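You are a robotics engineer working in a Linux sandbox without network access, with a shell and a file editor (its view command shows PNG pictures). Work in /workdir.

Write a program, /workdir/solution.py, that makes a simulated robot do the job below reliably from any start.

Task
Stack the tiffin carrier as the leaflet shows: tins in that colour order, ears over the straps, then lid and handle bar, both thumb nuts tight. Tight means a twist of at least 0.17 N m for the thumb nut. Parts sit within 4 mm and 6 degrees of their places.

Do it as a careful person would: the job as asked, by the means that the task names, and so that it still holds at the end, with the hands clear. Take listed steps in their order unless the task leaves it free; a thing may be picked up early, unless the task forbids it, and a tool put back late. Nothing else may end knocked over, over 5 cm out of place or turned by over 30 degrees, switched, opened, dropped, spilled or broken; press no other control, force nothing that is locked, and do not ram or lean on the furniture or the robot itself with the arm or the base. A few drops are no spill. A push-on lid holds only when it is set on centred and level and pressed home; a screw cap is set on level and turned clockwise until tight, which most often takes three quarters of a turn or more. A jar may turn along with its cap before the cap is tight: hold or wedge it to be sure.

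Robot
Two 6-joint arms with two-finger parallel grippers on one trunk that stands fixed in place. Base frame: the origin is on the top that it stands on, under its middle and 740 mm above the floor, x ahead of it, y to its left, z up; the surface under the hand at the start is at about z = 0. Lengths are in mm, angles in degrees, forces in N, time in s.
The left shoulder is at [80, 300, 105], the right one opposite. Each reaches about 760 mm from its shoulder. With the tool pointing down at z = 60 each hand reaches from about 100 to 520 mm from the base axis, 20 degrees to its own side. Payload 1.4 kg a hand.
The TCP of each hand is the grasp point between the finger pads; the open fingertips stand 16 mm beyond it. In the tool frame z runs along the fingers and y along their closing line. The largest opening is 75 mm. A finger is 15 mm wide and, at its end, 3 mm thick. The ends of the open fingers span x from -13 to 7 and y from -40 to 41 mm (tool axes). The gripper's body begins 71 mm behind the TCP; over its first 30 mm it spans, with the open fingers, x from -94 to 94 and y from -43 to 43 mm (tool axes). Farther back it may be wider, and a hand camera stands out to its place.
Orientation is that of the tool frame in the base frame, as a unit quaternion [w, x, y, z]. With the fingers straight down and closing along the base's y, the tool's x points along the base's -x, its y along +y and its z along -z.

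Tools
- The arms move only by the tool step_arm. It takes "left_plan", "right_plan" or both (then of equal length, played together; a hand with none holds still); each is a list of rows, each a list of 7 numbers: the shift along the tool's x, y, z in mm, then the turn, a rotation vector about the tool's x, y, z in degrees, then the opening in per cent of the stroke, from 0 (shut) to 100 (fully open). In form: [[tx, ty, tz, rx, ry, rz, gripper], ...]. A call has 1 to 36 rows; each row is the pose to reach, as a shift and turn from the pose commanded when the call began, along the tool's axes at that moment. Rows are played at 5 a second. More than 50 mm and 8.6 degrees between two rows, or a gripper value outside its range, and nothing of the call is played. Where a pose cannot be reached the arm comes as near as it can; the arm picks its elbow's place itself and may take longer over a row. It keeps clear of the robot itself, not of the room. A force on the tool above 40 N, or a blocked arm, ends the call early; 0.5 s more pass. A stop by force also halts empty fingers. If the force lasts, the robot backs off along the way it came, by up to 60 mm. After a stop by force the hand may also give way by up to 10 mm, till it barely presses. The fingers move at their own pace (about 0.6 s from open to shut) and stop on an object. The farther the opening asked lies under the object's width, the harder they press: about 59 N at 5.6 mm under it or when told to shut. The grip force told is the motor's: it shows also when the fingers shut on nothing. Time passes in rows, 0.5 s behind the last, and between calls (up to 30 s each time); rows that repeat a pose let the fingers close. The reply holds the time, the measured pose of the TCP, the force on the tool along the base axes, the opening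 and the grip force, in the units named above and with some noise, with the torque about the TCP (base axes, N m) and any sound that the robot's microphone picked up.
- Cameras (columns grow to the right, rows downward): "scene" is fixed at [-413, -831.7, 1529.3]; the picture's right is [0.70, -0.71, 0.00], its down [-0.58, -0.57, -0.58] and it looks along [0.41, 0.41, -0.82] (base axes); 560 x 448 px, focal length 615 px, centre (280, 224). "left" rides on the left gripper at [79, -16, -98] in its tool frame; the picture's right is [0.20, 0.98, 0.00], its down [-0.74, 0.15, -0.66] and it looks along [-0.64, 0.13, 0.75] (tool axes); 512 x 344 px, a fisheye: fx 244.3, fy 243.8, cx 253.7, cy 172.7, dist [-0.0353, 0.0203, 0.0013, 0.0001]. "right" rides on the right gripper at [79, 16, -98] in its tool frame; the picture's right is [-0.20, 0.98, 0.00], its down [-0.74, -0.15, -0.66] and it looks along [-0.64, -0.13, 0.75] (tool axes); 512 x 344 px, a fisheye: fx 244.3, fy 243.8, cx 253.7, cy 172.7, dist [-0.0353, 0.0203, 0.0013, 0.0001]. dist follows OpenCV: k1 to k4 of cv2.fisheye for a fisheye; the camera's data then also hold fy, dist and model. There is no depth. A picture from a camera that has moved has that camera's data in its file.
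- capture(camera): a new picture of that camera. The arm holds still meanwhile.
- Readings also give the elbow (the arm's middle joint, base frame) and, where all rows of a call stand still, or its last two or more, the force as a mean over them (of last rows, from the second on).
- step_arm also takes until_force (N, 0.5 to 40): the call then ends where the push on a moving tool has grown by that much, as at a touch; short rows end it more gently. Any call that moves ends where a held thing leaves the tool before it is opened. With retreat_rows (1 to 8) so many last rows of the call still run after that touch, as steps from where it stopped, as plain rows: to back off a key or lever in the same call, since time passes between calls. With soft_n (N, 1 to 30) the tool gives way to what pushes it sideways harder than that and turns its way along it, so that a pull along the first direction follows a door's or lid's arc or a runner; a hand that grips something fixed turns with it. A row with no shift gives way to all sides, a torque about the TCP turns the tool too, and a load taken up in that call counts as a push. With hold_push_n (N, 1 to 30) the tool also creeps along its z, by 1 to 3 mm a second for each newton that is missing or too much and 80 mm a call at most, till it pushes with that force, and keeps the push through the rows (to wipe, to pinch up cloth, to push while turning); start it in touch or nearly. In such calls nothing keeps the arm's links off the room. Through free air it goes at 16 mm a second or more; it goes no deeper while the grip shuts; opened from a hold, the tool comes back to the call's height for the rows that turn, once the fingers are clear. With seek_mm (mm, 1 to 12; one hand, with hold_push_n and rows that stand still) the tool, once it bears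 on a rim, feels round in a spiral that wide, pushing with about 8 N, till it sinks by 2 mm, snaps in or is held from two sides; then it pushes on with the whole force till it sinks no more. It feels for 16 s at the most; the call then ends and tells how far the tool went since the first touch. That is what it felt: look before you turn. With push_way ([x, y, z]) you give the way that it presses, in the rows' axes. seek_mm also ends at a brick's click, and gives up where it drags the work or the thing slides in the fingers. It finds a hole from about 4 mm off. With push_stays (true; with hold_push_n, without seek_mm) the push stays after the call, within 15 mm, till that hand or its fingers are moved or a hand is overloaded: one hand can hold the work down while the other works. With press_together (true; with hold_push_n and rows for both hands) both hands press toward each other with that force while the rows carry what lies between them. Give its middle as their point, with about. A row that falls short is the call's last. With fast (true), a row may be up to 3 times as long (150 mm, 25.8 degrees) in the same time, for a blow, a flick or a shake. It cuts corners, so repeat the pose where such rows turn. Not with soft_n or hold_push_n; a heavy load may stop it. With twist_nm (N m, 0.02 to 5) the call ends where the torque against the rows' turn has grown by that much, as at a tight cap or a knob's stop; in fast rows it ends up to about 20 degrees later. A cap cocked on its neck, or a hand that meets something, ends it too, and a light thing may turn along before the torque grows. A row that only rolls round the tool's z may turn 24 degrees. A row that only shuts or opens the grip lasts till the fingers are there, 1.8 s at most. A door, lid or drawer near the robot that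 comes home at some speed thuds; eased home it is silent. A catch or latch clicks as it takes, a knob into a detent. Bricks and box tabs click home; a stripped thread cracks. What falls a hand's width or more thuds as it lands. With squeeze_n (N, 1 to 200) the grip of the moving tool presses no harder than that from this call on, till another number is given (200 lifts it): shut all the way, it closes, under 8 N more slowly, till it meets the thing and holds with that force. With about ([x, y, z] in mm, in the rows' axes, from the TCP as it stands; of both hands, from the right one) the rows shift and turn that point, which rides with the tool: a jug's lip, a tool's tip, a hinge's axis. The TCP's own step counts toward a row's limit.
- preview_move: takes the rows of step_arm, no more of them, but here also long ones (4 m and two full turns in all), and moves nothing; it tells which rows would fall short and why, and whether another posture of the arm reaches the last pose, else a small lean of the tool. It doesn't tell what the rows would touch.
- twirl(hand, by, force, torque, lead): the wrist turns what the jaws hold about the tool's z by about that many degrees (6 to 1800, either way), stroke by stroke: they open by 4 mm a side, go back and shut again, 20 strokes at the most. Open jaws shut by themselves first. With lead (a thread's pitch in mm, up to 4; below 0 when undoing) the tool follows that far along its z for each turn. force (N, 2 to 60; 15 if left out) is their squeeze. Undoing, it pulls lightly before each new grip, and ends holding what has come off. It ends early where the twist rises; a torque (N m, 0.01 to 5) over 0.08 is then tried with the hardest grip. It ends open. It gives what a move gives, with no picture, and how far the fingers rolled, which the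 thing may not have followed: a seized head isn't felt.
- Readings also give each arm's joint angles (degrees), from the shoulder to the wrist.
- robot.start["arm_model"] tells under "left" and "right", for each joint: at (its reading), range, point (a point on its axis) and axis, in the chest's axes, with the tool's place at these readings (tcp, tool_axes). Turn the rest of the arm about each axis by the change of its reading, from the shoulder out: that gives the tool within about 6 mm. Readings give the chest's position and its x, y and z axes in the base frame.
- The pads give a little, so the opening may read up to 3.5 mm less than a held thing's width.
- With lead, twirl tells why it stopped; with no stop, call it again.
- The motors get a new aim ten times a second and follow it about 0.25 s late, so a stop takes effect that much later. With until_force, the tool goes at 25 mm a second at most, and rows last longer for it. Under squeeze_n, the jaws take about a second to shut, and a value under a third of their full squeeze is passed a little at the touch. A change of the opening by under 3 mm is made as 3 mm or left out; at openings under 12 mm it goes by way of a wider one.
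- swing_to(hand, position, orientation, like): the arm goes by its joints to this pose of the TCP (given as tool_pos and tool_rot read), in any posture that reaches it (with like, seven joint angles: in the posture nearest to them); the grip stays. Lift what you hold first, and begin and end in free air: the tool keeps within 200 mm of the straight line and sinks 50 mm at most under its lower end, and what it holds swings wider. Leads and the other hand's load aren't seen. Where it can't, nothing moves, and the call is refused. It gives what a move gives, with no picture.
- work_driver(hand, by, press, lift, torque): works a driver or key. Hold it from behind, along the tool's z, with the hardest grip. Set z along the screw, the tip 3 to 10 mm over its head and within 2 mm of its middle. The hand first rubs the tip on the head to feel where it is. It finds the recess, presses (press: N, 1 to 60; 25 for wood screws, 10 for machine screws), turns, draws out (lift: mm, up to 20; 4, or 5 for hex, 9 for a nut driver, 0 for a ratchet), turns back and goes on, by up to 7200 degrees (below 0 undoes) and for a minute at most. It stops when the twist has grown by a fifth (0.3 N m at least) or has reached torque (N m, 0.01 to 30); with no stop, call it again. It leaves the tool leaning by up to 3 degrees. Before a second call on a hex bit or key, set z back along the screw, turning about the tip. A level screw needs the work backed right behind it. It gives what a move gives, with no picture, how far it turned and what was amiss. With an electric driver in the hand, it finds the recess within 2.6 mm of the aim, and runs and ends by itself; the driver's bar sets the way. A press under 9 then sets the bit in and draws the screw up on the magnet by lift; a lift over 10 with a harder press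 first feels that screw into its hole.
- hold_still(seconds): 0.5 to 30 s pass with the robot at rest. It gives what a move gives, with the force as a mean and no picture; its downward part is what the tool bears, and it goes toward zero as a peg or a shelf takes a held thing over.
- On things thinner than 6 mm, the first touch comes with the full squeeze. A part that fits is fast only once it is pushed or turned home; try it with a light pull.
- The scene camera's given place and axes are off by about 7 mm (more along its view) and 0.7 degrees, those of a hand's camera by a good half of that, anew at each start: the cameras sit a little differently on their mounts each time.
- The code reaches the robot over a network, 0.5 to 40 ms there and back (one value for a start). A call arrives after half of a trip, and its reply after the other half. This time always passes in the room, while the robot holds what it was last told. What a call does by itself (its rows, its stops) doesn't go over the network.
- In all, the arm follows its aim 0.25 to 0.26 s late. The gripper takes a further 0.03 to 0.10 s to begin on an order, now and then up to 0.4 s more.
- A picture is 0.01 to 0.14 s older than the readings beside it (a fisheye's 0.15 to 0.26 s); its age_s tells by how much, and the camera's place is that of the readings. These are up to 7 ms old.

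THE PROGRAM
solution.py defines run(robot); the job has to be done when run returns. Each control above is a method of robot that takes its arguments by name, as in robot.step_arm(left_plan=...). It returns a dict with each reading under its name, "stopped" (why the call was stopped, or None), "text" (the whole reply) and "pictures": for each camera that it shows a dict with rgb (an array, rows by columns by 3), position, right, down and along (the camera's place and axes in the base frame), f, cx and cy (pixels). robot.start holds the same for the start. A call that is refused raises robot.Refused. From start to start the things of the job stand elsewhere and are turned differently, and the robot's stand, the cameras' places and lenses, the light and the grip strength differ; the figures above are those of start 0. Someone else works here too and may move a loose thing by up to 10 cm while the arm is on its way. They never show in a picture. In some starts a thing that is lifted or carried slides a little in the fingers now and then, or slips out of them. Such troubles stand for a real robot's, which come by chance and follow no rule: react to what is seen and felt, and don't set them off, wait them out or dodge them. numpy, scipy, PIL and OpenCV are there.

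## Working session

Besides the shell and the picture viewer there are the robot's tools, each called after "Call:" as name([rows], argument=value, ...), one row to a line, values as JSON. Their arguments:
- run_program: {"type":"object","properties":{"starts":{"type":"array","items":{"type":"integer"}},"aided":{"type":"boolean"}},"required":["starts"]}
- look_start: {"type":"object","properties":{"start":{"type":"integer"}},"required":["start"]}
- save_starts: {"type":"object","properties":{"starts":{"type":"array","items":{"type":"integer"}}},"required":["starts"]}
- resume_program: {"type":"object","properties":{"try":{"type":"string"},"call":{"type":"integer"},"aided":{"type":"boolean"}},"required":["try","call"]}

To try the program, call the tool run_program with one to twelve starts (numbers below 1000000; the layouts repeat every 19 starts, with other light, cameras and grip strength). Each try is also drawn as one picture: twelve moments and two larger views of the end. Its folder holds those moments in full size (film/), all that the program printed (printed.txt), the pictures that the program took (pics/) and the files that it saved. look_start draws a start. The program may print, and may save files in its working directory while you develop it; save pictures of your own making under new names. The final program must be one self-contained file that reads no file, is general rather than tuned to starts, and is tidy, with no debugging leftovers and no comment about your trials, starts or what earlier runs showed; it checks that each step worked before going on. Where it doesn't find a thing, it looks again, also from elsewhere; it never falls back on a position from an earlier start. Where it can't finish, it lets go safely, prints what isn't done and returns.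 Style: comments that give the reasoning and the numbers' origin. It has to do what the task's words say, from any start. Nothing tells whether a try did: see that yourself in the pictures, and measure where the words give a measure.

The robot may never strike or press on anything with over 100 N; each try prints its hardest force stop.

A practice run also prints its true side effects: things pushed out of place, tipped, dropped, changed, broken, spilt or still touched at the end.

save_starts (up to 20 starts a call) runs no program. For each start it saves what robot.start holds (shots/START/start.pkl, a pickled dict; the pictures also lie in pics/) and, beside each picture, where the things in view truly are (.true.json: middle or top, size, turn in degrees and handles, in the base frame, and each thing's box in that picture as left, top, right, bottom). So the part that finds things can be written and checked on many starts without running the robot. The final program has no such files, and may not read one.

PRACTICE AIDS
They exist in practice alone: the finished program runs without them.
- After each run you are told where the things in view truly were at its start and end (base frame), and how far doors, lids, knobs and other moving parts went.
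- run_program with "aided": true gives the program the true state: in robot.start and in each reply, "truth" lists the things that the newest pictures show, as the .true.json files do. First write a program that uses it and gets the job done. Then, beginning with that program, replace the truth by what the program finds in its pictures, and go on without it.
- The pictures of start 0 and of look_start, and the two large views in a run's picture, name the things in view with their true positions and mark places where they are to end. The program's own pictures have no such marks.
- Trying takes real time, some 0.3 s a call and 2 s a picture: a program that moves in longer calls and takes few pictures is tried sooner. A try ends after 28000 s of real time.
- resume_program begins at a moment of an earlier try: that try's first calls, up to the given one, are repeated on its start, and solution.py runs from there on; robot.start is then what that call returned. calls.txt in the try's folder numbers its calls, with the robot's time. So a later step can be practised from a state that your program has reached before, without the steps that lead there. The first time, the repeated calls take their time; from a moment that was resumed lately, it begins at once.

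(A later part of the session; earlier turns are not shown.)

```bash
cd /workdir; cat src/h_hand.py
```

```text
# ---------------------------------------------------------------- taking and setting down

LIFT = 45.0  # a part is approached from, and lifted to, this height above its place
FINGERTIP = np.array([1.0, 0.0, 12.0])  # where small things are held, in the tool frame


def holds(shape, count, any_lean=False):
    """Random ways to hold a part, as tool poses in its frame, and how awkward each is.

    The fingers close level, and may lean about their closing line. At 22 degrees their tapered ends point straight
    down; beyond -25 the gripper and beyond 45 the camera comes down to the table.
    """
    yaw, side = CHANCE.uniform(-180, 180, count), np.zeros(count)
    lean = CHANCE.uniform(*((-180, 180) if any_lean else (-20, 45)), count)
    half_turn = CHANCE.choice([0, 180], count)
    if shape is TIN:
        # By its wall, 40 degrees or more from the ears: it is wider than the hand opens.
        around = CHANCE.uniform(40, 140, count) * CHANCE.choice(BOTH, count)
        yaw, on_pad, on_part = around + 90 + half_turn, [-2, 0, -1], spin(2, around) @ [TIN.RIM, 0, TIN.RIM_Z]
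    elif shape is BAR:
        yaw, side, on_pad, on_part = half_turn, CHANCE.uniform(-30, 30, count), [0, 0, 5], BAR.GRIP_Z * UP
    else:
        on_pad, on_part = FINGERTIP, NUT.MIDDLE if shape is NUT else (LID.KNOB_TOP - 4.5) * UP
    axes = tool_axes(yaw, lean, side)
    return pose(axes, on_part - axes @ on_pad), ((lean - 22) / 12) ** 2 + (side / 10) ** 2


class Handling(Planner):
    """Finding, taking and setting down loose parts."""

    def __init__(self, world):
        super().__init__(world)
        self.level_spots = []

    def alone(self, arm):
        self.park(self.world.other(arm))
        return arm

    def nearer(self, point):
        """The nearer arm, unless only the other one's hand is empty."""
        return min(self.world.arms, key=lambda arm: (bool(arm.held), apart(arm.chain.base, point)))

    def find(self, part):
        """Look over the table, outward from where it last was, until the part is known."""
        spots = np.mgrid[140:560:40, -520:460:40, 10:11].reshape(3, -1).T.astype(float)
        for solid in self.world.solids():
            spots = spots[solid.distance(spots + 20 * UP) > 5]
        # A part that has been seen before can't have gone far.
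        worth, eyes = np.exp(-apart(spots, part.last_seen) / (400 if self.world.settling else 150)), []
        far = min(340, 0.75 * part.shape.sight)
        for _ in range(20):
            if part.T is not None:
                return
            middle = spots[np.argmax((apart(spots[:, None], spots) < 90) @ worth)]
            self.view(self.alone(self.nearer(middle)), middle, 0.7 * far, far, eyes[-2:], steepness=45, without=self.world.parts)
            view = self.world.view
            eyes.append(view.T[:3, 3])
            shown = view.shows(view.project(spots)) & (np.linalg.norm(spots - eyes[-1], axis=1) < 0.9 * part.shape.sight)
            for solid in self.world.solids():
                shown &= ~solid.hides(eyes[-1], spots, 0)
            worth *= np.where(shown, 0.3, 1) * np.where(apart(spots, middle) < 90, 0.6, 1)
        if part.T is None:
            raise Setback("the %s is nowhere to be seen" % part.name)

    def find_frame(self):
        """See the frame and what is stacked on it, wherever it has been pushed."""
        world, eyes = self.world, []
        for _ in range(8):
            self.find(world.frame)
            arm, top = self.alone(self.nearer(world.frame.middle())), max(part.middle()[2] for part in world.stack())
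            seen = self.view(arm, world.frame.middle() + (top + 20) * UP, 230, 320, eyes[-2:], without=world.stack())
            eyes.append(arm.camera.middle())
            if any(part in seen for part in world.stack() if not (part.shape.bold or part.shape.round)):
                return
            if len(world.stack()) > 1:
                world.search_stack()
        raise Setback("the frame is nowhere to be seen")

    def examine(self, part):
        """Look at a loose part from close by until two looks from different sides agree on how it lies."""
        eyes, agreed = [], 0
        for _ in range(8):
            self.find(part)
            before, arm = part.place(), self.alone(self.nearer(part.middle()))
            seen = self.view(arm, apply(before, part.shape.balls[:, :3]), *part.shape.close, eyes[-2:], without=[part])
            eyes.append(arm.camera.middle())
            same = part in seen and tilt(inv(before) @ part.place()) < 8 and apart(part.middle(), before[:3, 3]) < 4
            agreed = agreed + 1 if same else int(part in seen)
            if agreed >= 2:
                return
        raise Setback("it isn't clear how the %s lies" % part.name)

    def in_frame(self, part):
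        frame = self.world.frame
        return frame.T is not None and apart(part.middle(), frame.middle()) < 30 and part.middle()[2] < FRAME.STUD_TOP

    def lift_for(self, part):
        """How far a part has to rise straight up to be free; in the frame, past the studs."""
        return max(LIFT, self.in_frame(part) * (FRAME.STUD_TOP + 5 - part.middle()[2]))

    def plan_hold(self, arm, part, uses=()):
        """A hold by which this arm can take the part and bring it to each of `uses`, and the turn to give it there."""
        any_lean = part.shape is NUT and not uses
        count = 15000 if any_lean else 6000
        tools, cost = holds(part.shape, count, any_lean)
        turns = upright(0 * UP, CHANCE.uniform(0, 360, count) if part.shape.round else CHANCE.choice([0, 180], count))
        taken = part.place() @ tools
        stations = [taken, raised(taken, self.lift_for(part))] + [use @ turns @ tools for use in uses]
        if part.shape is NUT:
            # Both fingers have to come equally near to the table, however it lies.
            cost += (taken[:, 2, 1] / 0.04) ** 2
            if uses:
                cost[self.behind_handle(arm, uses[0][:3, 3], stations[2])] = np.inf
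        index = self.best(arm, stations, cost, part.shape.width + 20, [part])
        return None if index is None else (tools[index], turns[index])

    def take(self, arm, part, uses=()):
        """Pick up a part. Returns the turn about its axis with which it can be brought to `uses`."""
        world, width = self.world, part.shape.width
        for _ in range(4):
            plan, before = self.plan_hold(arm, part, uses), part.place()
            if plan is None:
                raise Setback("the %s hand can't take the %s where it lies" % (arm.hand, part.name))
            hold, turn = plan
            self.travel(arm, arm.posture(raised(before @ hold, LIFT)), width + 20)
            # Someone may have moved it while the arm was on its way.
            if part not in world.look(arm):
                world.forget(part)
                raise Setback("the %s isn't where it was" % part.name)
            moved = gap(before, part.place())
            if np.linalg.norm(moved[:3]) < 6 and np.linalg.norm(moved[3:]) < 8:
                break
        else:
            raise Setback("the %s doesn't lie still" % part.name)
        goal = part.place() @ hold
        arm.glide(raised(goal, 3))
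        arm.settle(goal, 1.2 if part.shape.round else 2.0)
        arm.grip(0, squeeze_n=200)
        say("closed", part.name, arm.width, arm.reply[arm.hand + "_finger_force"], gap(goal, arm.place()))  # dev
        if arm.grips(part.shape):
            world.hand_over(part, arm, spread_of(1.5, 1, 2, 0 if part.shape.round else 3))
            was = part.T  # dev
            if self.lift(arm):
                say("in hand", gap(was, part.T), np.sqrt(world.doubt(arm, part).diagonal()), "sag", arm.sag)  # dev
                return turn
            arm.glide(raised(goal, 1))
        self.let_go(arm, None, width)
        raise Setback("the %s didn't come along" % part.name)

    def lift(self, arm):
        """Raise the held part clear. Returns whether it is then seen in the hand."""
        part, low, caged = arm.held, arm.place(), self.in_frame(arm.held)
        if caged and part.shape is TIN and self.sees_load(arm):
            # A tilted tin jams between the straps: level it about its ears first.
            ears = TIN.EAR_FOOT * UP
            level = upright(apply(part.place(), ears) - ears, heading(part.place()[:3, 0])) @ inv(part.T)
            if arm.can_glide(level):
                arm.glide(level, free=False)
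        arm.rise(self.lift_for(part), free=not caged)
        seen = self.sees_load(arm)
        # The motors tell about 4 N for a tin, and 11 N or more with the carrier hanging on it.
        if caged and not self.world.shows_stack(self.world.seen) and arm.feels("contact_force")[2] < -7.5:
            arm.glide(low, free=False)
            self.let_go(arm, None, part.shape.width)
            raise Setback("the %s is jammed in the frame" % part.name)
        return seen

    def sees_load(self, arm):
        """Look at the held part, which may have slid between the pads or swung about their closing line."""
        slid = carry(inv(arm.held.T)) * [4, 1, 4, 3, 12, 3]
        for spread in (spread_of(0.2, 0.2, 0.2, 0.1), slid @ slid.T):
            self.world.loosen(arm.held, spread)
            if arm.held in self.world.look(arm):
                return True
        return False

    def let_go(self, arm, parent, width):
        """Open just enough, and rise clear."""
        arm.grip(width + 14)
        if arm.held:
            self.world.hand_over(arm.held, parent, spread_of(1.5, 1.5, 2, 1))
        arm.sag = np.zeros(6)
        arm.rise(35)

    def set_down(self, arm):
        """Stand the held part where a tin stood, as the board is level there; if it can be, in both arms' reach."""
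        part, count, solids = arm.held, 12000, self.world.solids([arm.held])
        spots = CHANCE.choice(self.level_spots, count)
        # A nut that was taken tipped over can't be brought quite upright. From under 28 degrees it falls on its hub;
        # from up to 110 it stays on its rim, to be taken once more.
        tip = CHANCE.uniform(-110, 110, count) * (part.shape is NUT)
        rights_itself, sine, cosine = np.abs(tip) < 28, np.abs(np.sin(np.radians(tip))), np.cos(np.radians(tip))
        height = np.max([r * sine - z * cosine for r, z in ((NUT.HUB, 0), (NUT.RIM, NUT.FOOT), (NUT.RIM, NUT.TOP))], axis=0)
        axes = spin(2, CHANCE.uniform(0, 360, count)) @ rot(np.outer(tip, unit(part.T[1, :3] * LEVEL)))
        places = pose(axes, spots + np.outer(height, UP))
        tools = places @ inv(part.T)
        cost = np.abs(tip) + 100 * ~rights_itself + np.max([apart(spots, each.chain.base) for each in self.world.arms], 0) / 3
        cost[np.min([solid.distance(spots + 12 * UP) for solid in solids], axis=0) < 30] = np.inf
        index = self.best(arm, [raised(tools, 10), raised(tools, LIFT)], cost, arm.width + 14, ())
        if index is None:
            raise Setback("there is no place to set the %s down" % part.name)
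        self.travel(arm, arm.posture(raised(tools[index], LIFT)))
        self.sees_load(arm)
        goal = places[index] @ inv(part.T)
        arm.glide(raised(goal, 6))
        arm.glide(raised(goal, -1.5), 3, free=False)
        self.let_go(arm, None, part.shape.width)
        say("set down", spots[index], tip[index])  # dev
        rests = upright(spots[index], heading(axes[index][:, 0])) if rights_itself[index] else places[index]
        self.world.assume(part, rests, spread_of(3, 1, 1, 3))
        if part not in self.world.look(arm) or tilt(part.place()) > 5:
            self.examine(part)

    def recover(self):
        """After a setback: get both hands clear and empty, and learn what became of what they held."""
        world = self.world
        for arm in world.arms:
            part, arm.reserved = arm.held, []
            arm.note(arm.robot.hold_still(seconds=1.0))
            if part and arm.grips(part.shape):
                self.lift(arm)
            elif part:
                self.let_go(arm, None, part.shape.width)
                world.loosen(part, spread_of(5, 5, 10, 5))
                if part not in world.look(arm):
                    world.forget(part)
            elif self.room(arm, arm.q[None])[0] < 15:
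                self.let_go(arm, None, min(arm.width, NUT.width))
        try:
            if world.frame.T is None or not world.shows_stack(world.seen):
                self.find_frame()
        finally:
            for arm in world.arms:
                if arm.held:
                    self.set_down(self.alone(arm))
```

```bash
cd /workdir; cat src/i_nut.py
```

```text
# ---------------------------------------------------------------- turning a thumb nut

TIGHT = 0.17   # N m, as the task asks
NARROW = 14.0  # the least opening that the fingers go to directly


class Turner:
    """One hand at work on a nut that is on its stud.

    At this height the wrist can't point the fingers straight down, so rolling them would wrench the nut. Instead
    the leaning hand swings round the stud's axis, as a spanner would.
    """
    CLEAR = NUT.width + 12  # the opening between strokes
    LAST_STROKE = 30.0

    def __init__(self, hands, arm, nut):
        self.hands, self.world, self.arm, self.nut = hands, hands.world, hands.alone(arm), nut
        self.lean = None

    def grip_at(self, yaw):
        """Tool poses that hold the nut, a little above its middle so that the fingertips clear the bar."""
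        axes = tool_axes(yaw, self.lean)
        return pose(axes, self.nut.middle() + NUT.MIDDLE + UP - axes @ FINGERTIP)

    def in_sight(self, yaws):
        return ~self.hands.behind_handle(self.arm, self.nut.middle(), self.grip_at(yaws))

    def strokes(self):
        """The leans and headings of the clockwise strokes that the hand has room for, the longest first."""
        arm, plans = self.arm, []
        yaws = heading(self.nut.middle() - arm.chain.base) + np.arange(67.5, -68, -7.5)
        for self.lean in range(16, 58, 3):
            q = arm.posture(raised(self.grip_at(yaws), 4))
            able = arm.chain.margin(q) > 4
            if able.any():
                able[able] = self.hands.room(arm, q[able], self.CLEAR, [self.nut]) > 4
            for stretch in np.split(np.arange(len(yaws)), np.flatnonzero(np.diff(able)) + 1):
                # The nut is looked at before each stroke.
                stretch = stretch[np.cumsum(able[stretch] & self.in_sight(yaws[stretch])) > 0]
                if len(stretch) and np.ptp(yaws[stretch]) > self.LAST_STROKE:
                    plans.append((self.lean, yaws[stretch]))
        if not plans:
            raise Setback("the %s hand has no room to turn the thumb nut" % arm.hand)
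        return sorted(plans, key=lambda plan: abs(plan[0] - 22) / 6 - len(plan[1]))

    def reach(self, yaw):
        """Bring the open fingers down round the nut."""
        self.hands.travel(self.arm, self.arm.posture(self.arm.above(self.grip_at(yaw), 35)), self.CLEAR)
        # From up here, the carrier may lie below the picture's edge.
        self.measure(nut_only=True)
        self.arm.glide(self.grip_at(yaw))

    def measure(self, nut_only=False):
        """Returns how high the nut stands above its seat, and the carrier's heading: a stroke may swing it."""
        world, swung = self.world, carry(upright(self.nut.T[:3, 3]))[:, 5]
        for shift, turn in ((1, 0.5), (4, 5), (10, 25)):
            world.loosen(world.frame, shift ** 2 * NUDGED + turn ** 2 * np.outer(swung, swung))
            world.loosen(self.nut, shift * spread_of(0.1, 0.5, 0.2, 0))
            if self.nut in world.look(self.arm) and (nut_only or world.shows_stack(world.seen)):
                return self.nut.T[2, 3] - NUT_SEAT, heading(world.frame.T[:3, 0])
        world.forget(self.nut)
        raise Setback("the thumb nut isn't to be seen on its stud")

    def swing(self, end, sink=0.0, **options):
        ahead = wrap(heading(self.arm.place()[:3, 1]) - 90 - end)
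        yaws = end + np.linspace(ahead, 0, 2 + int(abs(ahead) / 7.6))[1:]
        self.arm.follow(self.arm.posture(raised(self.grip_at(yaws), -sink)), free=False, **options)

    def run_down(self):
        """Turn the nut until it is home, with a grip so light that it slips rather than drag the carrier round."""
        arm, (self.lean, yaws) = self.arm, self.strokes()[0]
        say("stroke", self.lean, np.ptp(yaws))  # dev
        self.reach(yaws[0])
        # The height is seen to 0.1 mm, so it is compared over as many strokes as make a turn.
        states, span = [self.measure()], int(np.ceil(360 / np.ptp(yaws)))
        for _ in range(int(2 * span * THREAD / PITCH)):
            arm.grip(0, squeeze_n=8)
            try:
                # Aiming a little lower bears on the nut lightly, which starts and follows the thread.
                self.swing(yaws[-1], 1.0, twist_nm=TIGHT / 2)
                stiff = False
            except Halted:
                stiff = True
            arm.grip(self.CLEAR)
            self.swing(yaws[0])
            states.append(self.measure())
            heights, headings = np.transpose(states)
            say("nut height %.2f%s" % (heights[-1], "S" * stiff), self.nut.T[:2, 3], gap(arm.place(), self.grip_at(yaws[0]))[:3]); nut_truth()  # dev
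            dragged = abs(wrap(headings[-1] - headings[-2])) > 4
            level = len(heights) > span and heights[-1 - span] - heights[-1] < PITCH / 3
            if heights[-1] < 1.5 and (stiff or dragged or level):
                return arm.rise(35)
            if abs(wrap(headings[-1] - headings[0])) > 20:
                break
        raise Setback("the thumb nut doesn't run down its stud")

    def plan_steadying(self, helper):
        """Where to begin the last strokes, and a pose in which the helper's fingertips bear on the lid meanwhile."""
        arm, count = self.arm, 6000
        yaw, lean, roll, around = CHANCE.uniform([-180, 10, -90, 0], [180, 80, 90, 360], (count, 4)).T
        axes = tool_axes(yaw, lean) @ spin(2, roll)
        corners = apply(pose(axes), [corner for corner in np.vstack(finger_hulls(NARROW)) if corner[2] > 0])
        lowest = corners[np.arange(count), np.argmin(corners[..., 2], axis=1)]
        tools = pose(axes, self.world.lid.middle() + spin(2, around) @ LID.SHOULDER - lowest)
        for self.lean, yaws in self.strokes()[::2]:
            starts = yaws[(yaws > yaws[-1] + self.LAST_STROKE - 1) & self.in_sight(yaws)]
            # The hand leans back from where it looks, so the more it faces the helper, the more room that has.
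            for first in sorted(starts, key=lambda yaw: flat(yaw) @ (self.nut.middle() - helper.chain.base))[::3]:
                stroke = self.grip_at(first - np.linspace(0, self.LAST_STROKE, 3))
                arm.reserved = list(arm.posture(np.array([arm.above(stroke[0], 35), *stroke])))
                # Steep fingers can press harder.
                index = self.hands.best(helper, [raised(tools, 14), raised(tools, 40)], lean / 8 + (roll / 60) ** 2, NARROW, ())
                arm.reserved = []
                if index is not None:
                    return first, tools[index]
        raise Setback("the %s hand has no room to steady the carrier" % helper.hand)

    def steady(self, helper, tool):
        """Bear on the lid: under its own weight alone, the carrier turns along from about 0.2 N m."""
        frame = self.world.frame
        on_frame = inv(frame.place()) @ tool
        self.hands.travel(self.hands.alone(helper), helper.posture(raised(tool, 40)), NARROW)
        self.world.loosen(frame, NUDGED)
        if not self.world.shows_stack(self.world.look(helper)):
            raise Setback("the carrier isn't where it was")
        helper.glide(raised(frame.place() @ on_frame, 3))
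        helper.settle(raised(frame.place() @ on_frame, 1), 2)
        helper.press(-9 * UP)
        feel(helper, "press"); say(helper.middle() - tool[:3, 3], "lean", 180 - tilt(tool))  # dev

    def twists(self, first):
        """Make a last stroke in steps of 2 degrees, telling after each the twist (N m) about the nut's axis."""
        arm = self.arm
        for yaw in first - np.arange(2, self.LAST_STROKE + 1, 2):
            arm.follow(arm.posture(self.grip_at([yaw])), free=False)
            lever = (arm.middle() - self.nut.middle()) / 1000
            yield (arm.feels("torque") + np.cross(lever, arm.feels("contact_force")))[2]

    def wrench(self, first, friction, enough):
        """One stroke with the hardest grip, which ends when the twist is enough. Returns the most that it came to."""
        felt, top = [0.0] * 4, 0.0
        self.arm.settle(self.grip_at(first), 1.2)
        self.arm.grip(0, squeeze_n=200)
        for twist in self.twists(first):
            # Under load, single readings stray by up to 0.2 N m.
            felt.append(twist - friction)
            top = max(top, np.median(felt[-5:]))
            if top > enough:
                break
        say("twist", np.array(felt[4:]), "friction %.2f" % friction)  # dev
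        self.arm.grip(self.CLEAR)
        return top

    def tighten(self):
        arm, helper = self.arm, self.world.other(self.arm)
        first, tool = self.plan_steadying(helper)
        self.steady(helper, tool)
        self.reach(first)
        # The motors tell their own friction as twist, too: a stroke with open fingers shows how much.
        friction, twist, stood = np.percentile(list(self.twists(first)), 75), 0.0, heading(self.world.frame.T[:3, 0])
        # That friction may differ by 0.07 N m under load; twice as much is aimed for, if the carrier stands for it.
        sure, ample = TIGHT + 0.07, TIGHT + 0.14
        for strokes in range(24):
            self.swing(first)
            turned = abs(wrap(self.measure()[1] - stood))
            nut_truth(); say("turned %.1f" % turned)  # dev
            # One stroke's readings alone aren't trusted. A carrier that has turned along takes no more.
            if (strokes > 1 and twist > (sure if turned > 5 else ample)) or turned > 12:
                break
            twist = max(twist, self.wrench(first, friction, ample))
        helper.glide(raised(helper.place(), 30), free=False)
        arm.rise(35)
        self.hands.park(arm)
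        if twist < sure:
            raise Setback("the thumb nut doesn't get tight")
```

```bash
cd /workdir; cat src/j_job.py
```

```text
# ---------------------------------------------------------------- the job

HOVER = 5.0  # a part is aimed from this high above what it goes onto


class Job(Handling):
    """The steps of the leaflet. The right arm assembles; the left one brings what lies too far away."""

    def __init__(self, robot):
        super().__init__(World(robot))
        self.right, self.left = self.world.arms
        self.hues, self.looks_in_vain = [], 0

    def survey(self):
        """Look over the table with both hands' cameras, which also tells how far off the arms' readings are."""
        world = self.world
        if world.view is None:
            # Nothing is known yet, so straight up is the only safe way.
            for arm in world.arms:
                arm.glide(pose(tool_axes(0, 40), arm.middle() * LEVEL + [-20, 0, 270]), 30)
        for arm, spots in ((self.right, [(340, -150), (330, -330), (230, -330), (330, 20), (340, -150)]),
                           (self.left, [(330, 100), (380, 230), (280, 60)])):
            eyes = []
            for spot in spots:
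                self.view(self.alone(arm), [*spot, 20], 280, 380, eyes[-1:], steepness=45, without=world.parts)
                eyes.append(arm.camera.middle())
        for part in world.parts:
            self.find(part)
        world.settling = False
        self.level_spots = [part.middle() for part in world.tins]

    def read_leaflet(self):
        """Put the tins in the order of the coloured bands in the drawing of the finished carrier."""
        leaflet, eyes = self.world.leaflet, []
        for _ in range(4):
            leaflet.tints = {}
            bands = apply(leaflet.place(), np.vstack(LEAFLET.swatches(None)))
            self.view(self.alone(self.right), bands, 200, 340, eyes, steepness=20, without=[leaflet])
            eyes.append(self.right.camera.middle())
            self.hues = [leaflet.hue(band) for band in range(3)]
            if self.sort_tins(0) > 0.8:
                return
            for tin in self.world.tins:
                self.examine(tin)
        raise Setback("the leaflet's colours can't be matched to the tins")

    def sort_tins(self, level):
        """Put the tins from this level up in the leaflet's order. Returns the worst match of hues (1: the same)."""
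        orders = list(permutations(self.world.tins[level:]))
        fits = np.array([[tin.hue() @ hue for tin, hue in zip(order, self.hues[level:])] for order in orders])
        best = np.argmax(fits.sum(1))
        self.world.tins[level:] = orders[best]
        say("order", fits[best])  # dev
        return fits[best].min()

    def bring(self, part, seat, heights):
        """Get the part into the right hand and above the frame. Returns its seat, turned as the hold needs it."""
        frame, right = self.world.frame, self.right
        self.find(frame)
        if part.T is None or part.credit < 1 or part.shape is NUT:
            self.examine(part)
        for _ in range(4):
            uses = [frame.place() @ raised(seat, height) for height in heights]
            if tilt(part.place()) < 10 and self.plan_hold(self.alone(right), part, uses):
                break
            arm = self.alone(self.nearer(part.middle()))
            self.take(arm, part)
            self.set_down(arm)
        seat = seat @ self.take(self.alone(right), part, uses)
        # First clear above the studs, in case the frame has been moved.
        self.looks_in_vain = 0
        for _ in range(3):
            goal = self.tool_over(raised(seat, heights[-1]))
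            self.travel(right, right.posture(goal))
            self.watch()
            planned, goal = goal, self.tool_over(raised(seat, heights[-1]))
            if apart(planned[:3, 3], goal[:3, 3]) < 4:
                if right.can_glide(goal):
                    right.settle(goal, 2.5)
                return seat
        raise Setback("the frame doesn't stand still")

    def tool_at(self, place):
        """The tool's pose that has the held part at this place on the frame."""
        return self.world.frame.place() @ place @ inv(self.right.held.T)

    def tool_over(self, place):
        """Like tool_at, but a tin is 25 mm higher, as its bottom has to clear the studs, and may tip a little for it."""
        part, low = self.right.held, self.tool_at(place)
        high = self.right.above(low, 25 * (part.shape is TIN))
        return shifted(high, ((low - high) @ part.T)[:3, 3] * LEVEL)

    def on_frame(self, part):
        return inv(self.world.frame.place()) @ part.place()

    def watch(self):
        if not self.sees_load(self.right):
            raise Setback("the %s isn't to be seen in the hand" % self.right.held.name)
        self.looks_in_vain = 0 if self.world.shows_stack(self.world.seen) else self.looks_in_vain + 1
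        if self.looks_in_vain >= 3:
            raise Setback("the frame isn't where it was")

    def look_across(self, points):
        """Bring the left camera to see, across the right one's view, where the held part meets the frame."""
        eye = self.right.camera.middle()
        return any(self.view(self.left, point - 4 * UP, 120, 190, [eye], 60, steepness=10, without=[self.world.frame])
                   for point in sorted(points, key=lambda point: -apart(point, eye)))

    def offer(self, target, points, play, both_cameras):
        """Aim the held part at this place on the frame, lower it by 5 mm more, and see where it gets to."""
        arm, frame = self.right, self.world.frame
        for _ in range(3):
            if both_cameras:
                self.world.look(self.left)
            self.watch()
            if arm.aim(frame.place() @ target, points, 0.6 * play, HOVER) < 2:
                break
        arm.dip(arm.landing(frame.place() @ target, points)[0] * arm.per_degree() + 5.5)
        self.world.loosen(frame, NUDGED)
        self.watch()
        return self.on_frame(arm.held)

    def mate(self, meeting, points, play):
        """Start the held part onto the frame. At `meeting` these points of it just reach what they go over.

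        `play` is what they have to spare there, along and across the frame. The arm gives by 1 mm or more for each
        newton, so a miss presses with a few newtons only.
        """
        arm, frame, points, play = self.right, self.world.frame, np.array(points, float), np.array(play)
        self.watch()
        arm.glide(arm.above(self.tool_at(meeting), HOVER + 1), 4)
        # The pictures may mislead, mostly along the line of sight. These are guesses at where the part seems to be
        # when it fits; each miss rules out those near it.
        count, sight = 600, unit(apply(inv(frame.place() @ meeting), arm.camera.middle()) * LEVEL)
        guesses = upright(CHANCE.normal(0, 0.35, (count, 3)) * LEVEL + CHANCE.laplace(0, 1, (count, 1)) * sight,
                          CHANCE.normal(0, 0.6, count))
        spots, chances, guess, both_cameras = apply(guesses, points), np.ones(count), np.eye(4), False

        def would_fit(at):
            return np.exp(-(np.linalg.norm((at - spots)[..., :2] / play, axis=-1) ** 4).sum(-1))

        try:
            for attempt in range(12):
                reached = inv(meeting) @ self.offer(meeting @ guess, points, play, both_cameras)
                heights = apply(reached, points)[:, 2] - points[:, 2]
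                say("dipped", arm.held.name, gap(np.eye(4), guess)[[0, 1, 5]], "seen", (apply(reached, points) - points).ravel(), "tilt %.1f" % tilt(reached), arm.reply["right_contact_force"])  # dev
                if heights.max() < -2.5 and tilt(reached) < 8:
                    return
                arm.dip(heights.min() - HOVER)
                self.world.loosen(frame, NUDGED)
                if attempt == 0 and self.look_across(apply(frame.place() @ meeting, points)):
                    both_cameras = True
                    continue
                for tried in (guess, reached):
                    chances *= 1 - 0.8 * would_fit(apply(tried, points))
                guess = guesses[np.argmax(would_fit(spots[:, None]) @ chances)]
        finally:
            self.park(self.left)
        raise Setback("the %s doesn't go on" % arm.held.name)

    def lower(self, seat):
        """Slide the held part down onto its seat, press it home lightly, let go and see that it sits."""
        arm, part, frame = self.right, self.right.held, self.world.frame
        top = arm.place()
        if self.on_frame(part)[2, 3] > seat[2, 3] + 15:
            arm.glide(self.tool_at(raised(seat, 8)), free=False)
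            self.world.loosen(frame, 4 * NUDGED)
            self.watch()
            say("  near", gap(seat, self.on_frame(part)), arm.reply["right_contact_force"])  # dev
            arm.settle(self.tool_at(raised(seat, 8)), 1.2)
        arm.glide(self.tool_at(raised(seat, -5)), 3, free=False)
        self.world.loosen(frame, NUDGED)
        self.watch()
        say("  down", gap(seat, self.on_frame(part)), arm.reply["right_contact_force"])  # dev
        if self.on_frame(part)[2, 3] < seat[2, 3] - 3:
            raise Setback("nothing bears the %s" % part.name)
        self.let_go(arm, frame, part.shape.width)
        self.world.loosen(frame, NUDGED)
        self.world.look(arm)
        if top[2, 3] > arm.middle()[2]:
            arm.glide(top, 25)
        if not self.sits(part, seat):
            raise Setback("the %s doesn't sit right" % part.name)

    def sits(self, part, seat):
        """Whether the part is seen down on its seat all round. One that was lost above the frame is tried there."""
        world, frame, eyes, shown = self.world, self.world.frame, [], False
        self.find(frame)
        off = apply(inv(frame.place() @ seat), part.whereabouts())
        if apart(off, 0) > 40 or off[2] < -20:
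            return False
        if part.T is None:
            world.assume(part, seat, spread_of(2, 4, 3, 1), frame)
        world.hand_over(part, frame, spread_of(1, 1, 1, 0.5))
        for _ in range(3):
            shown |= part in self.view(self.alone(self.right), apply(part.place(), part.shape.balls[:, :3]),
                                       *part.shape.close, eyes, without=world.stack())
            eyes.append(self.right.camera.middle())
            rise = (apply(part.T, part.shape.balls[:, :3]) - apply(seat, part.shape.balls[:, :3]))[:, 2].max()
            say("  sits", part.name, shown, gap(seat, part.T), "rise %.1f" % rise)  # dev
            # The task allows 4 mm; a nut may already be down its thread.
            if shown and apart(part.T[:3, 3], seat[:3, 3]) < 3.5 and -THREAD - 3.5 < rise < 3.5:
                return True
        world.hand_over(part, None, 0)
        if not shown:
            world.forget(part)
        return False

    def stack_tin(self, level):
        z = TIN_SEATS[level]
        if self.sits(self.world.tins[level], upright(z * UP)):
            return
        self.find(self.world.tins[level])
        self.sort_tins(level)
        studs, straps = (top - TIN.EAR_FOOT - z for top in (FRAME.STUD_TOP, FRAME.STRAP_TOP))
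        seat = self.bring(self.world.tins[level], upright(z * UP), [0, studs / 3, 2 * studs / 3, studs + 18])
        ears = [[s * SPAN, 0, TIN.EAR_FOOT] for s in BOTH]
        # An ear has 1 mm to spare on each side of a strap. Along its slot a stud leaves it more, and across the
        # slot the stud then guides it.
        self.mate(raised(seat, studs), ears, (1, 3))
        self.mate(raised(seat, straps), ears, (6, 1))
        self.lower(seat)

    def put_lid(self):
        lid, seat = self.world.lid, upright(LID_SEAT * UP)
        if not self.sits(lid, seat):
            self.lower(self.bring(lid, seat, [0, 55]))

    def put_bar(self):
        bar, seat, studs = self.world.bar, upright(BAR_SEAT * UP), FRAME.STUD_TOP - BAR_SEAT
        if not self.sits(bar, seat):
            seat = self.bring(bar, seat, [0, studs + 18])
            # Its holes have 0.5 mm to spare, and the studs' rounded tips add about as much.
            self.mate(raised(seat, studs), [[s * SPAN, 0, 0] for s in BOTH], (0.9, 0.9))
            self.lower(seat)

    def screw_on(self, nut):
        """Set a nut on a free stud, the farther one first, and run it down."""
        world, arm = self.world, self.right
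        placed = [other.T[0, 3] for other in world.nuts if other.parent is world.frame and other is not nut]
        studs = [[s * SPAN, 0, NUT_SEAT + THREAD] for s in BOTH if all(s * x < 0 for x in placed)]
        seat = upright(max(studs, key=lambda point: apart(apply(world.frame.place(), point), arm.chain.base)))
        if nut.parent is not world.frame and not any(self.sits(nut, upright(stud)) for stud in studs):
            top = FRAME.STUD_TOP - seat[2, 3]
            seat = self.bring(nut, seat, [0, top + 18])
            self.mate(raised(seat, top), [[0, 0, 0]], (0.7, 0.7))
            self.lower(seat)
        Turner(self, arm, nut).run_down()

    def tighten(self, nut):
        """The hand on the nut's side of the carrier turns it, which leaves the other one room to steady that."""
        if nut.parent is not self.world.frame:
            self.screw_on(nut)
        middle = self.world.frame.middle()
        leftward = unit(unit(self.left.chain.base - middle) - unit(self.right.chain.base - middle))
        # Where it is about even, chance decides, so that a new try may have the hands the other way round.
        on_left = (nut.middle() - middle) @ leftward / SPAN > CHANCE.uniform(0.2, 0.6)
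        Turner(self, self.left if on_left else self.right, nut).tighten()

    def steps(self):
        ordinals, nuts = ("first", "second", "third"), self.world.nuts
        return ([("find the parts", self.survey), ("read the leaflet", self.read_leaflet)]
                + [("stack the %s tin" % ordinals[level], partial(self.stack_tin, level)) for level in range(3)]
                + [("put on the lid", self.put_lid), ("put on the handle bar", self.put_bar)]
                + [("screw on the %s nut" % nth, partial(self.screw_on, nut)) for nth, nut in zip(ordinals, nuts)]
                + [("tighten the %s nut" % nth, partial(self.tighten, nut)) for nth, nut in zip(ordinals, nuts)])

    def persist(self, step):
        """Try a step until it has worked, with both hands made free before each new try. False if it never did."""
        for attempt in range(7):
            try:
                if attempt:
                    self.recover()
                step()
                checkpoint(self)  # dev
                return True
            except (Setback, self.right.robot.Refused, np.linalg.LinAlgError) as setback:
                print("Setback: %s." % setback)
                say("SETBACK", setback, [f.name for f in traceback.extract_tb(setback.__traceback__)][1:])  # dev
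        return False

    def stand_back(self):
        try:
            self.recover()
        finally:
            for arm in self.world.arms:
                self.park(arm)


def run(robot):
    job = Job(robot)
    steps = job.steps()
    while steps and job.persist(steps[0][1]):
        steps.pop(0)
    if not job.persist(job.stand_back):
        steps.append(("get the hands clear", job.stand_back))
    if steps:
        print("Not done: %s." % ", ".join(name for name, _ in steps))
    else:
        print("The tiffin carrier is stacked and both thumb nuts are tight.")
```

```bash
cd /workdir; cat src/a_core.py; cat dev/y2.py; cat dev/build.sh; cat dev/lg.sh
```

```text
from functools import lru_cache, partial
from itertools import permutations

import cv2
import numpy as np
from scipy.spatial import ConvexHull, KDTree
from scipy.spatial.transform import Rotation

UP = np.array([0.0, 0.0, 1.0])
LEVEL = np.array([1.0, 1.0, 0.0])
FINGERS_DOWN = np.diag([-1.0, 1.0, -1.0])
CHANCE = np.random.default_rng(0)


def unit(v):
    v = np.asarray(v, float)
    return v / np.maximum(np.linalg.norm(v, axis=-1, keepdims=True), 1e-12)


def rot(vec_deg):
    """Rotation matrix of a rotation vector in degrees."""
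    return Rotation.from_rotvec(np.radians(vec_deg)).as_matrix()


def rotvec(R):
    return np.degrees(Rotation.from_matrix(R).as_rotvec())


def pose(R=None, p=(0, 0, 0)):
    R, p = np.eye(3) if R is None else np.asarray(R), np.asarray(p, float)
    T = np.zeros(np.broadcast_shapes(R.shape[:-2], p.shape[:-1]) + (4, 4))
    T[..., :3, :3], T[..., :3, 3], T[..., 3, 3] = R, p, 1
    return T


def inv(T):
    R = np.swapaxes(T[..., :3, :3], -1, -2)
    return pose(R, -(R @ T[..., :3, 3:])[..., 0])


def apply(T, pts):
    pts = np.asarray(pts, float)
    if T.ndim == 2:
        return pts @ T[:3, :3].T + T[:3, 3]
    return pts @ np.swapaxes(T[..., :3, :3], -1, -2) + T[..., None, :3, 3]


def nudge(step):
    """The pose that a shift (mm) and a turn (rotation vector, degrees) make."""
    step = np.asarray(step, float)
    return pose(rot(step[..., 3:]), step[..., :3])


def gap(A, B):
    """The nudge, in A's own axes, that takes A to B."""
    D = inv(A) @ B
    return np.concatenate([D[..., :3, 3], rotvec(D[..., :3, :3])], -1)


def shifted(T, step):
    return pose(None, step) @ T


def raised(T, height):
    return shifted(T, UP * height)


def upright(point, yaw=0.0):
    return pose(spin(2, yaw), point)


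def tilt(T):
    return np.degrees(np.arccos(np.clip(T[..., 2, 2], -1, 1)))


def apart(a, b):
    """Distance as seen from above."""
    return np.linalg.norm(np.subtract(a, b)[..., :2], axis=-1)


def most(verdicts):
    return len(verdicts) >= 6 and np.mean(verdicts) > 0.6


def wrap(a, period=360.0):
    return (a + period / 2) % period - period / 2


def heading(v):
    return float(np.degrees(np.arctan2(v[1], v[0])))


def flat(angle):
    a = np.radians(angle)
    return np.array([np.cos(a), np.sin(a), 0.0])


def tool_axes(yaw, lean=0.0, side=0.0):
    """Fingers down, the camera looking along `yaw`; `lean` swings the fingertips that way."""
    return spin(2, yaw) @ spin(0, side) @ spin(1, -np.asarray(lean, float)) @ FINGERS_DOWN


def read_pose(reply, hand):
    w, x, y, z = reply[hand + "_tool_rot"]
    return pose(Rotation.from_quat([x, y, z, w]).as_matrix(), reply[hand + "_tool_pos"])


def spin(axis, deg):
    """Rotation matrices about one of the axes (0, 1, 2) for an array of angles."""
    a = np.radians(np.asarray(deg, float))
    R = np.zeros(a.shape + (3, 3))
    i, j = (axis + 1) % 3, (axis + 2) % 3
    R[..., axis, axis] = 1
    R[..., i, i] = R[..., j, j] = np.cos(a)
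    R[..., j, i] = np.sin(a)
    R[..., i, j] = -np.sin(a)
    return R


class Chain:
    """An arm's kinematics in closed form: a turn at the base, three pitches, a wrist's yaw and roll.

    Angles count from the posture HOME, in which every joint's axis lies along a base axis,
    and in the sense of that base axis, so they mean the same for both arms.
    """
    MOVING = [0, 1, 3, 4, 5, 6]
    HOME = np.array([0.0, 0.0, 90.0, 90.0, 90.0, 0.0])
    AXES = [2, 1, 1, 1, 0, 2]

    def __init__(self, start, hand):
        model = start["arm_model"][hand]
        chest = pose(np.array(start["chest axes"]).T, start["chest position"])
        T, points, signs = chest, [], []
        for j, home, k in zip(self.MOVING, self.HOME, self.AXES):
            axis, point = unit(model["axis"][j]), np.array(model["point"][j])
            points.append(apply(T, point))
            signs.append(np.sign((T[:3, :3] @ axis)[k]))
            R = rot(axis * (home - model["at"][j]))
            T = T @ pose(R, point - R @ point)
        self.sign = np.array(signs)
        self.range = np.sort((np.array(model["range"])[self.MOVING] - self.HOME[:, None]) * self.sign[:, None])
        self.base = points[0] * LEVEL
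        # The last two axes meet in one point, which lies in the arm's upright plane.
        wrist = np.array([points[5][0], 0.0, points[4][2]])
        plane = np.array([self.base, *points[1:4], wrist, wrist])
        plane[:, 1] = self.base[1]
        self.links = np.diff(np.vstack([plane, apply(T, model["tcp"])]), axis=0)
        # The upper arm and the forearm: their lengths, and their angles from the vertical at HOME.
        self.lengths = np.linalg.norm(self.links[1:3], axis=1)
        self.rest = np.arctan2(self.links[1:3, 0], self.links[1:3, 2])

    def frames(self, q):
        """Tool pose, the joints' places and the joints' axes; q may hold many postures."""
        q = np.asarray(q, float)
        R, p, points, axes = np.eye(3), np.broadcast_to(self.base, q.shape[:-1] + (3,)), [], []
        for j, k in enumerate(self.AXES):
            R = R @ spin(k, q[..., j])
            points.append(p)
            axes.append(R[..., k])
            p = p + R @ self.links[j]
        return pose(R @ FINGERS_DOWN, p), np.stack(points, -2), np.stack(axes, -2)

    def forward(self, q):
        return self.frames(q)[0]

    def jacobian(self, q):
        """Tool shift (mm) and turn (degrees) for each joint's degree."""
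        T, points, axes = self.frames(q)
        return np.vstack([np.radians(np.cross(axes, T[:3, 3] - points)).T, axes.T])

    def solve(self, T):
        """Joint angles, elbow up, for one or many tool poses; NaN where the arm is too short."""
        R = T[..., :3, :3] @ FINGERS_DOWN
        wrist = T[..., :3, 3] - R @ self.links[5] - self.base
        turn = np.degrees(np.arctan2(wrist[..., 1], wrist[..., 0]))
        M = spin(2, -turn) @ R
        pitch = np.degrees(np.arctan2(M[..., 0, 2], M[..., 2, 2]))
        yaw = np.degrees(np.arcsin(np.clip(-M[..., 1, 2], -1, 1)))
        roll = np.degrees(np.arctan2(M[..., 1, 0], M[..., 1, 1]))
        last = spin(1, pitch) @ self.links[3]
        x = np.hypot(wrist[..., 0], wrist[..., 1]) - last[..., 0] - self.links[0][0]
        z = wrist[..., 2] - last[..., 2] - self.links[0][2]
        (upper, fore), rest = self.lengths, self.rest
        with np.errstate(invalid="ignore"):
            bend = np.arccos((x * x + z * z - upper ** 2 - fore ** 2) / (2 * upper * fore))
        shoulder = np.arctan2(x, z) - np.arctan2(fore * np.sin(bend), upper + fore * np.cos(bend))
        shoulder, elbow = np.degrees(shoulder - rest[0]), np.degrees(bend - rest[1] + rest[0])
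        return np.stack([turn, shoulder, elbow, pitch - shoulder - elbow, yaw, roll], -1)

    def margin(self, q):
        """Degrees left to the nearest joint limit. Near full stretch, 3 mm of reach count as a degree."""
        bend = np.radians(q[..., 2]) + self.rest[1] - self.rest[0]
        reach = self.lengths.sum() * (1 - np.cos(bend / 2))
        spare = np.minimum(q - self.range[:, 0], self.range[:, 1] - q).min(-1)
        return np.nan_to_num(np.minimum(spare, reach / 3), nan=-99.0)

    def burden(self, q):
        """The torque (N m) that the arm's own weight puts on each joint, from guessed masses (kg)."""
        T, points, axes = self.frames(q)
        _, shoulder, elbow, pitch, wrist, _ = np.moveaxis(points, -2, 0)
        lumps = [(1.5, (shoulder + elbow) / 2), (1.0, (elbow + pitch) / 2), (0.5, wrist + 55 * axes[..., 4, :]),
                 (0.4, wrist), (0.6, T[..., :3, :] @ [-40, 0, -90, 1])]
        torque = np.zeros(np.shape(q))
        for last, (mass, middle) in enumerate(lumps, 2):
            lever = middle[..., None, :] - points[..., :last, :]
            torque[..., :last] += (np.cross(lever, -9.81e-3 * mass * UP) * axes[..., :last, :]).sum(-1)
        return torque


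def log_errors(world, arm, seen):
    for p in world.known():
        if (p.parent in world.arms or (p.shape is NUT and p.parent is world.frame)) and world.frame.T is not None and apart(p.middle(), world.frame.middle()) < 110:
            e = rel_error(world, p)
            if e: say('  REL', p.name.split()[-1], 'err', e[0], '%.2f' % e[1], 'true', e[2], '%.2f' % e[3], 'tilt', e[4], e[5])


def run(robot):
    robot = Recorder(robot)
    DEV['events'], DEV['hook'] = open('events.pkl', 'wb'), log_errors
    job = restore(open('/workdir/dev/resume.txt').read().strip(), robot) if robot.start['clock'] > 0 else Job(robot)
    steps = job.steps()[getattr(job, 'done', 0):]
    try:
        while steps and job.persist(steps[0][1]):
            steps.pop(0)
        job.persist(job.stand_back)
        print("left:", [n for n, _ in steps][:1])
    except Exception:
        say(traceback.format_exc()[-900:]); print("CRASH")
    report(job.world)
#!/bin/sh
# usage: dev/build.sh [extra dev files]; without arguments builds the final program (lines ending in "# dev" dropped)
cd /workdir
if [ $# -eq 0 ]; then cat src/*.py | grep -v '# dev$' > solution.py; else cat src/*.py dev/harness.py "$@" > solution.py; fi
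python3 -m py_compile solution.py && wc -l solution.py
#!/bin/sh
# usage: lg.sh run from-pattern ; short log with nut heights on one line
grep -v " look \|TRUTH\| best \|settle\|NOTE.*stop" /workdir/runs/$1/dev.txt | sed -n "/${2:-.}/,/right stand/p" | sed 's/; the commanded pose is now the measured one//; s/stopped in //' | awk '/nut height/{printf "%s ", $5; h=1; next} h{print ""; h=0} {print substr($0,1,170)}'
```

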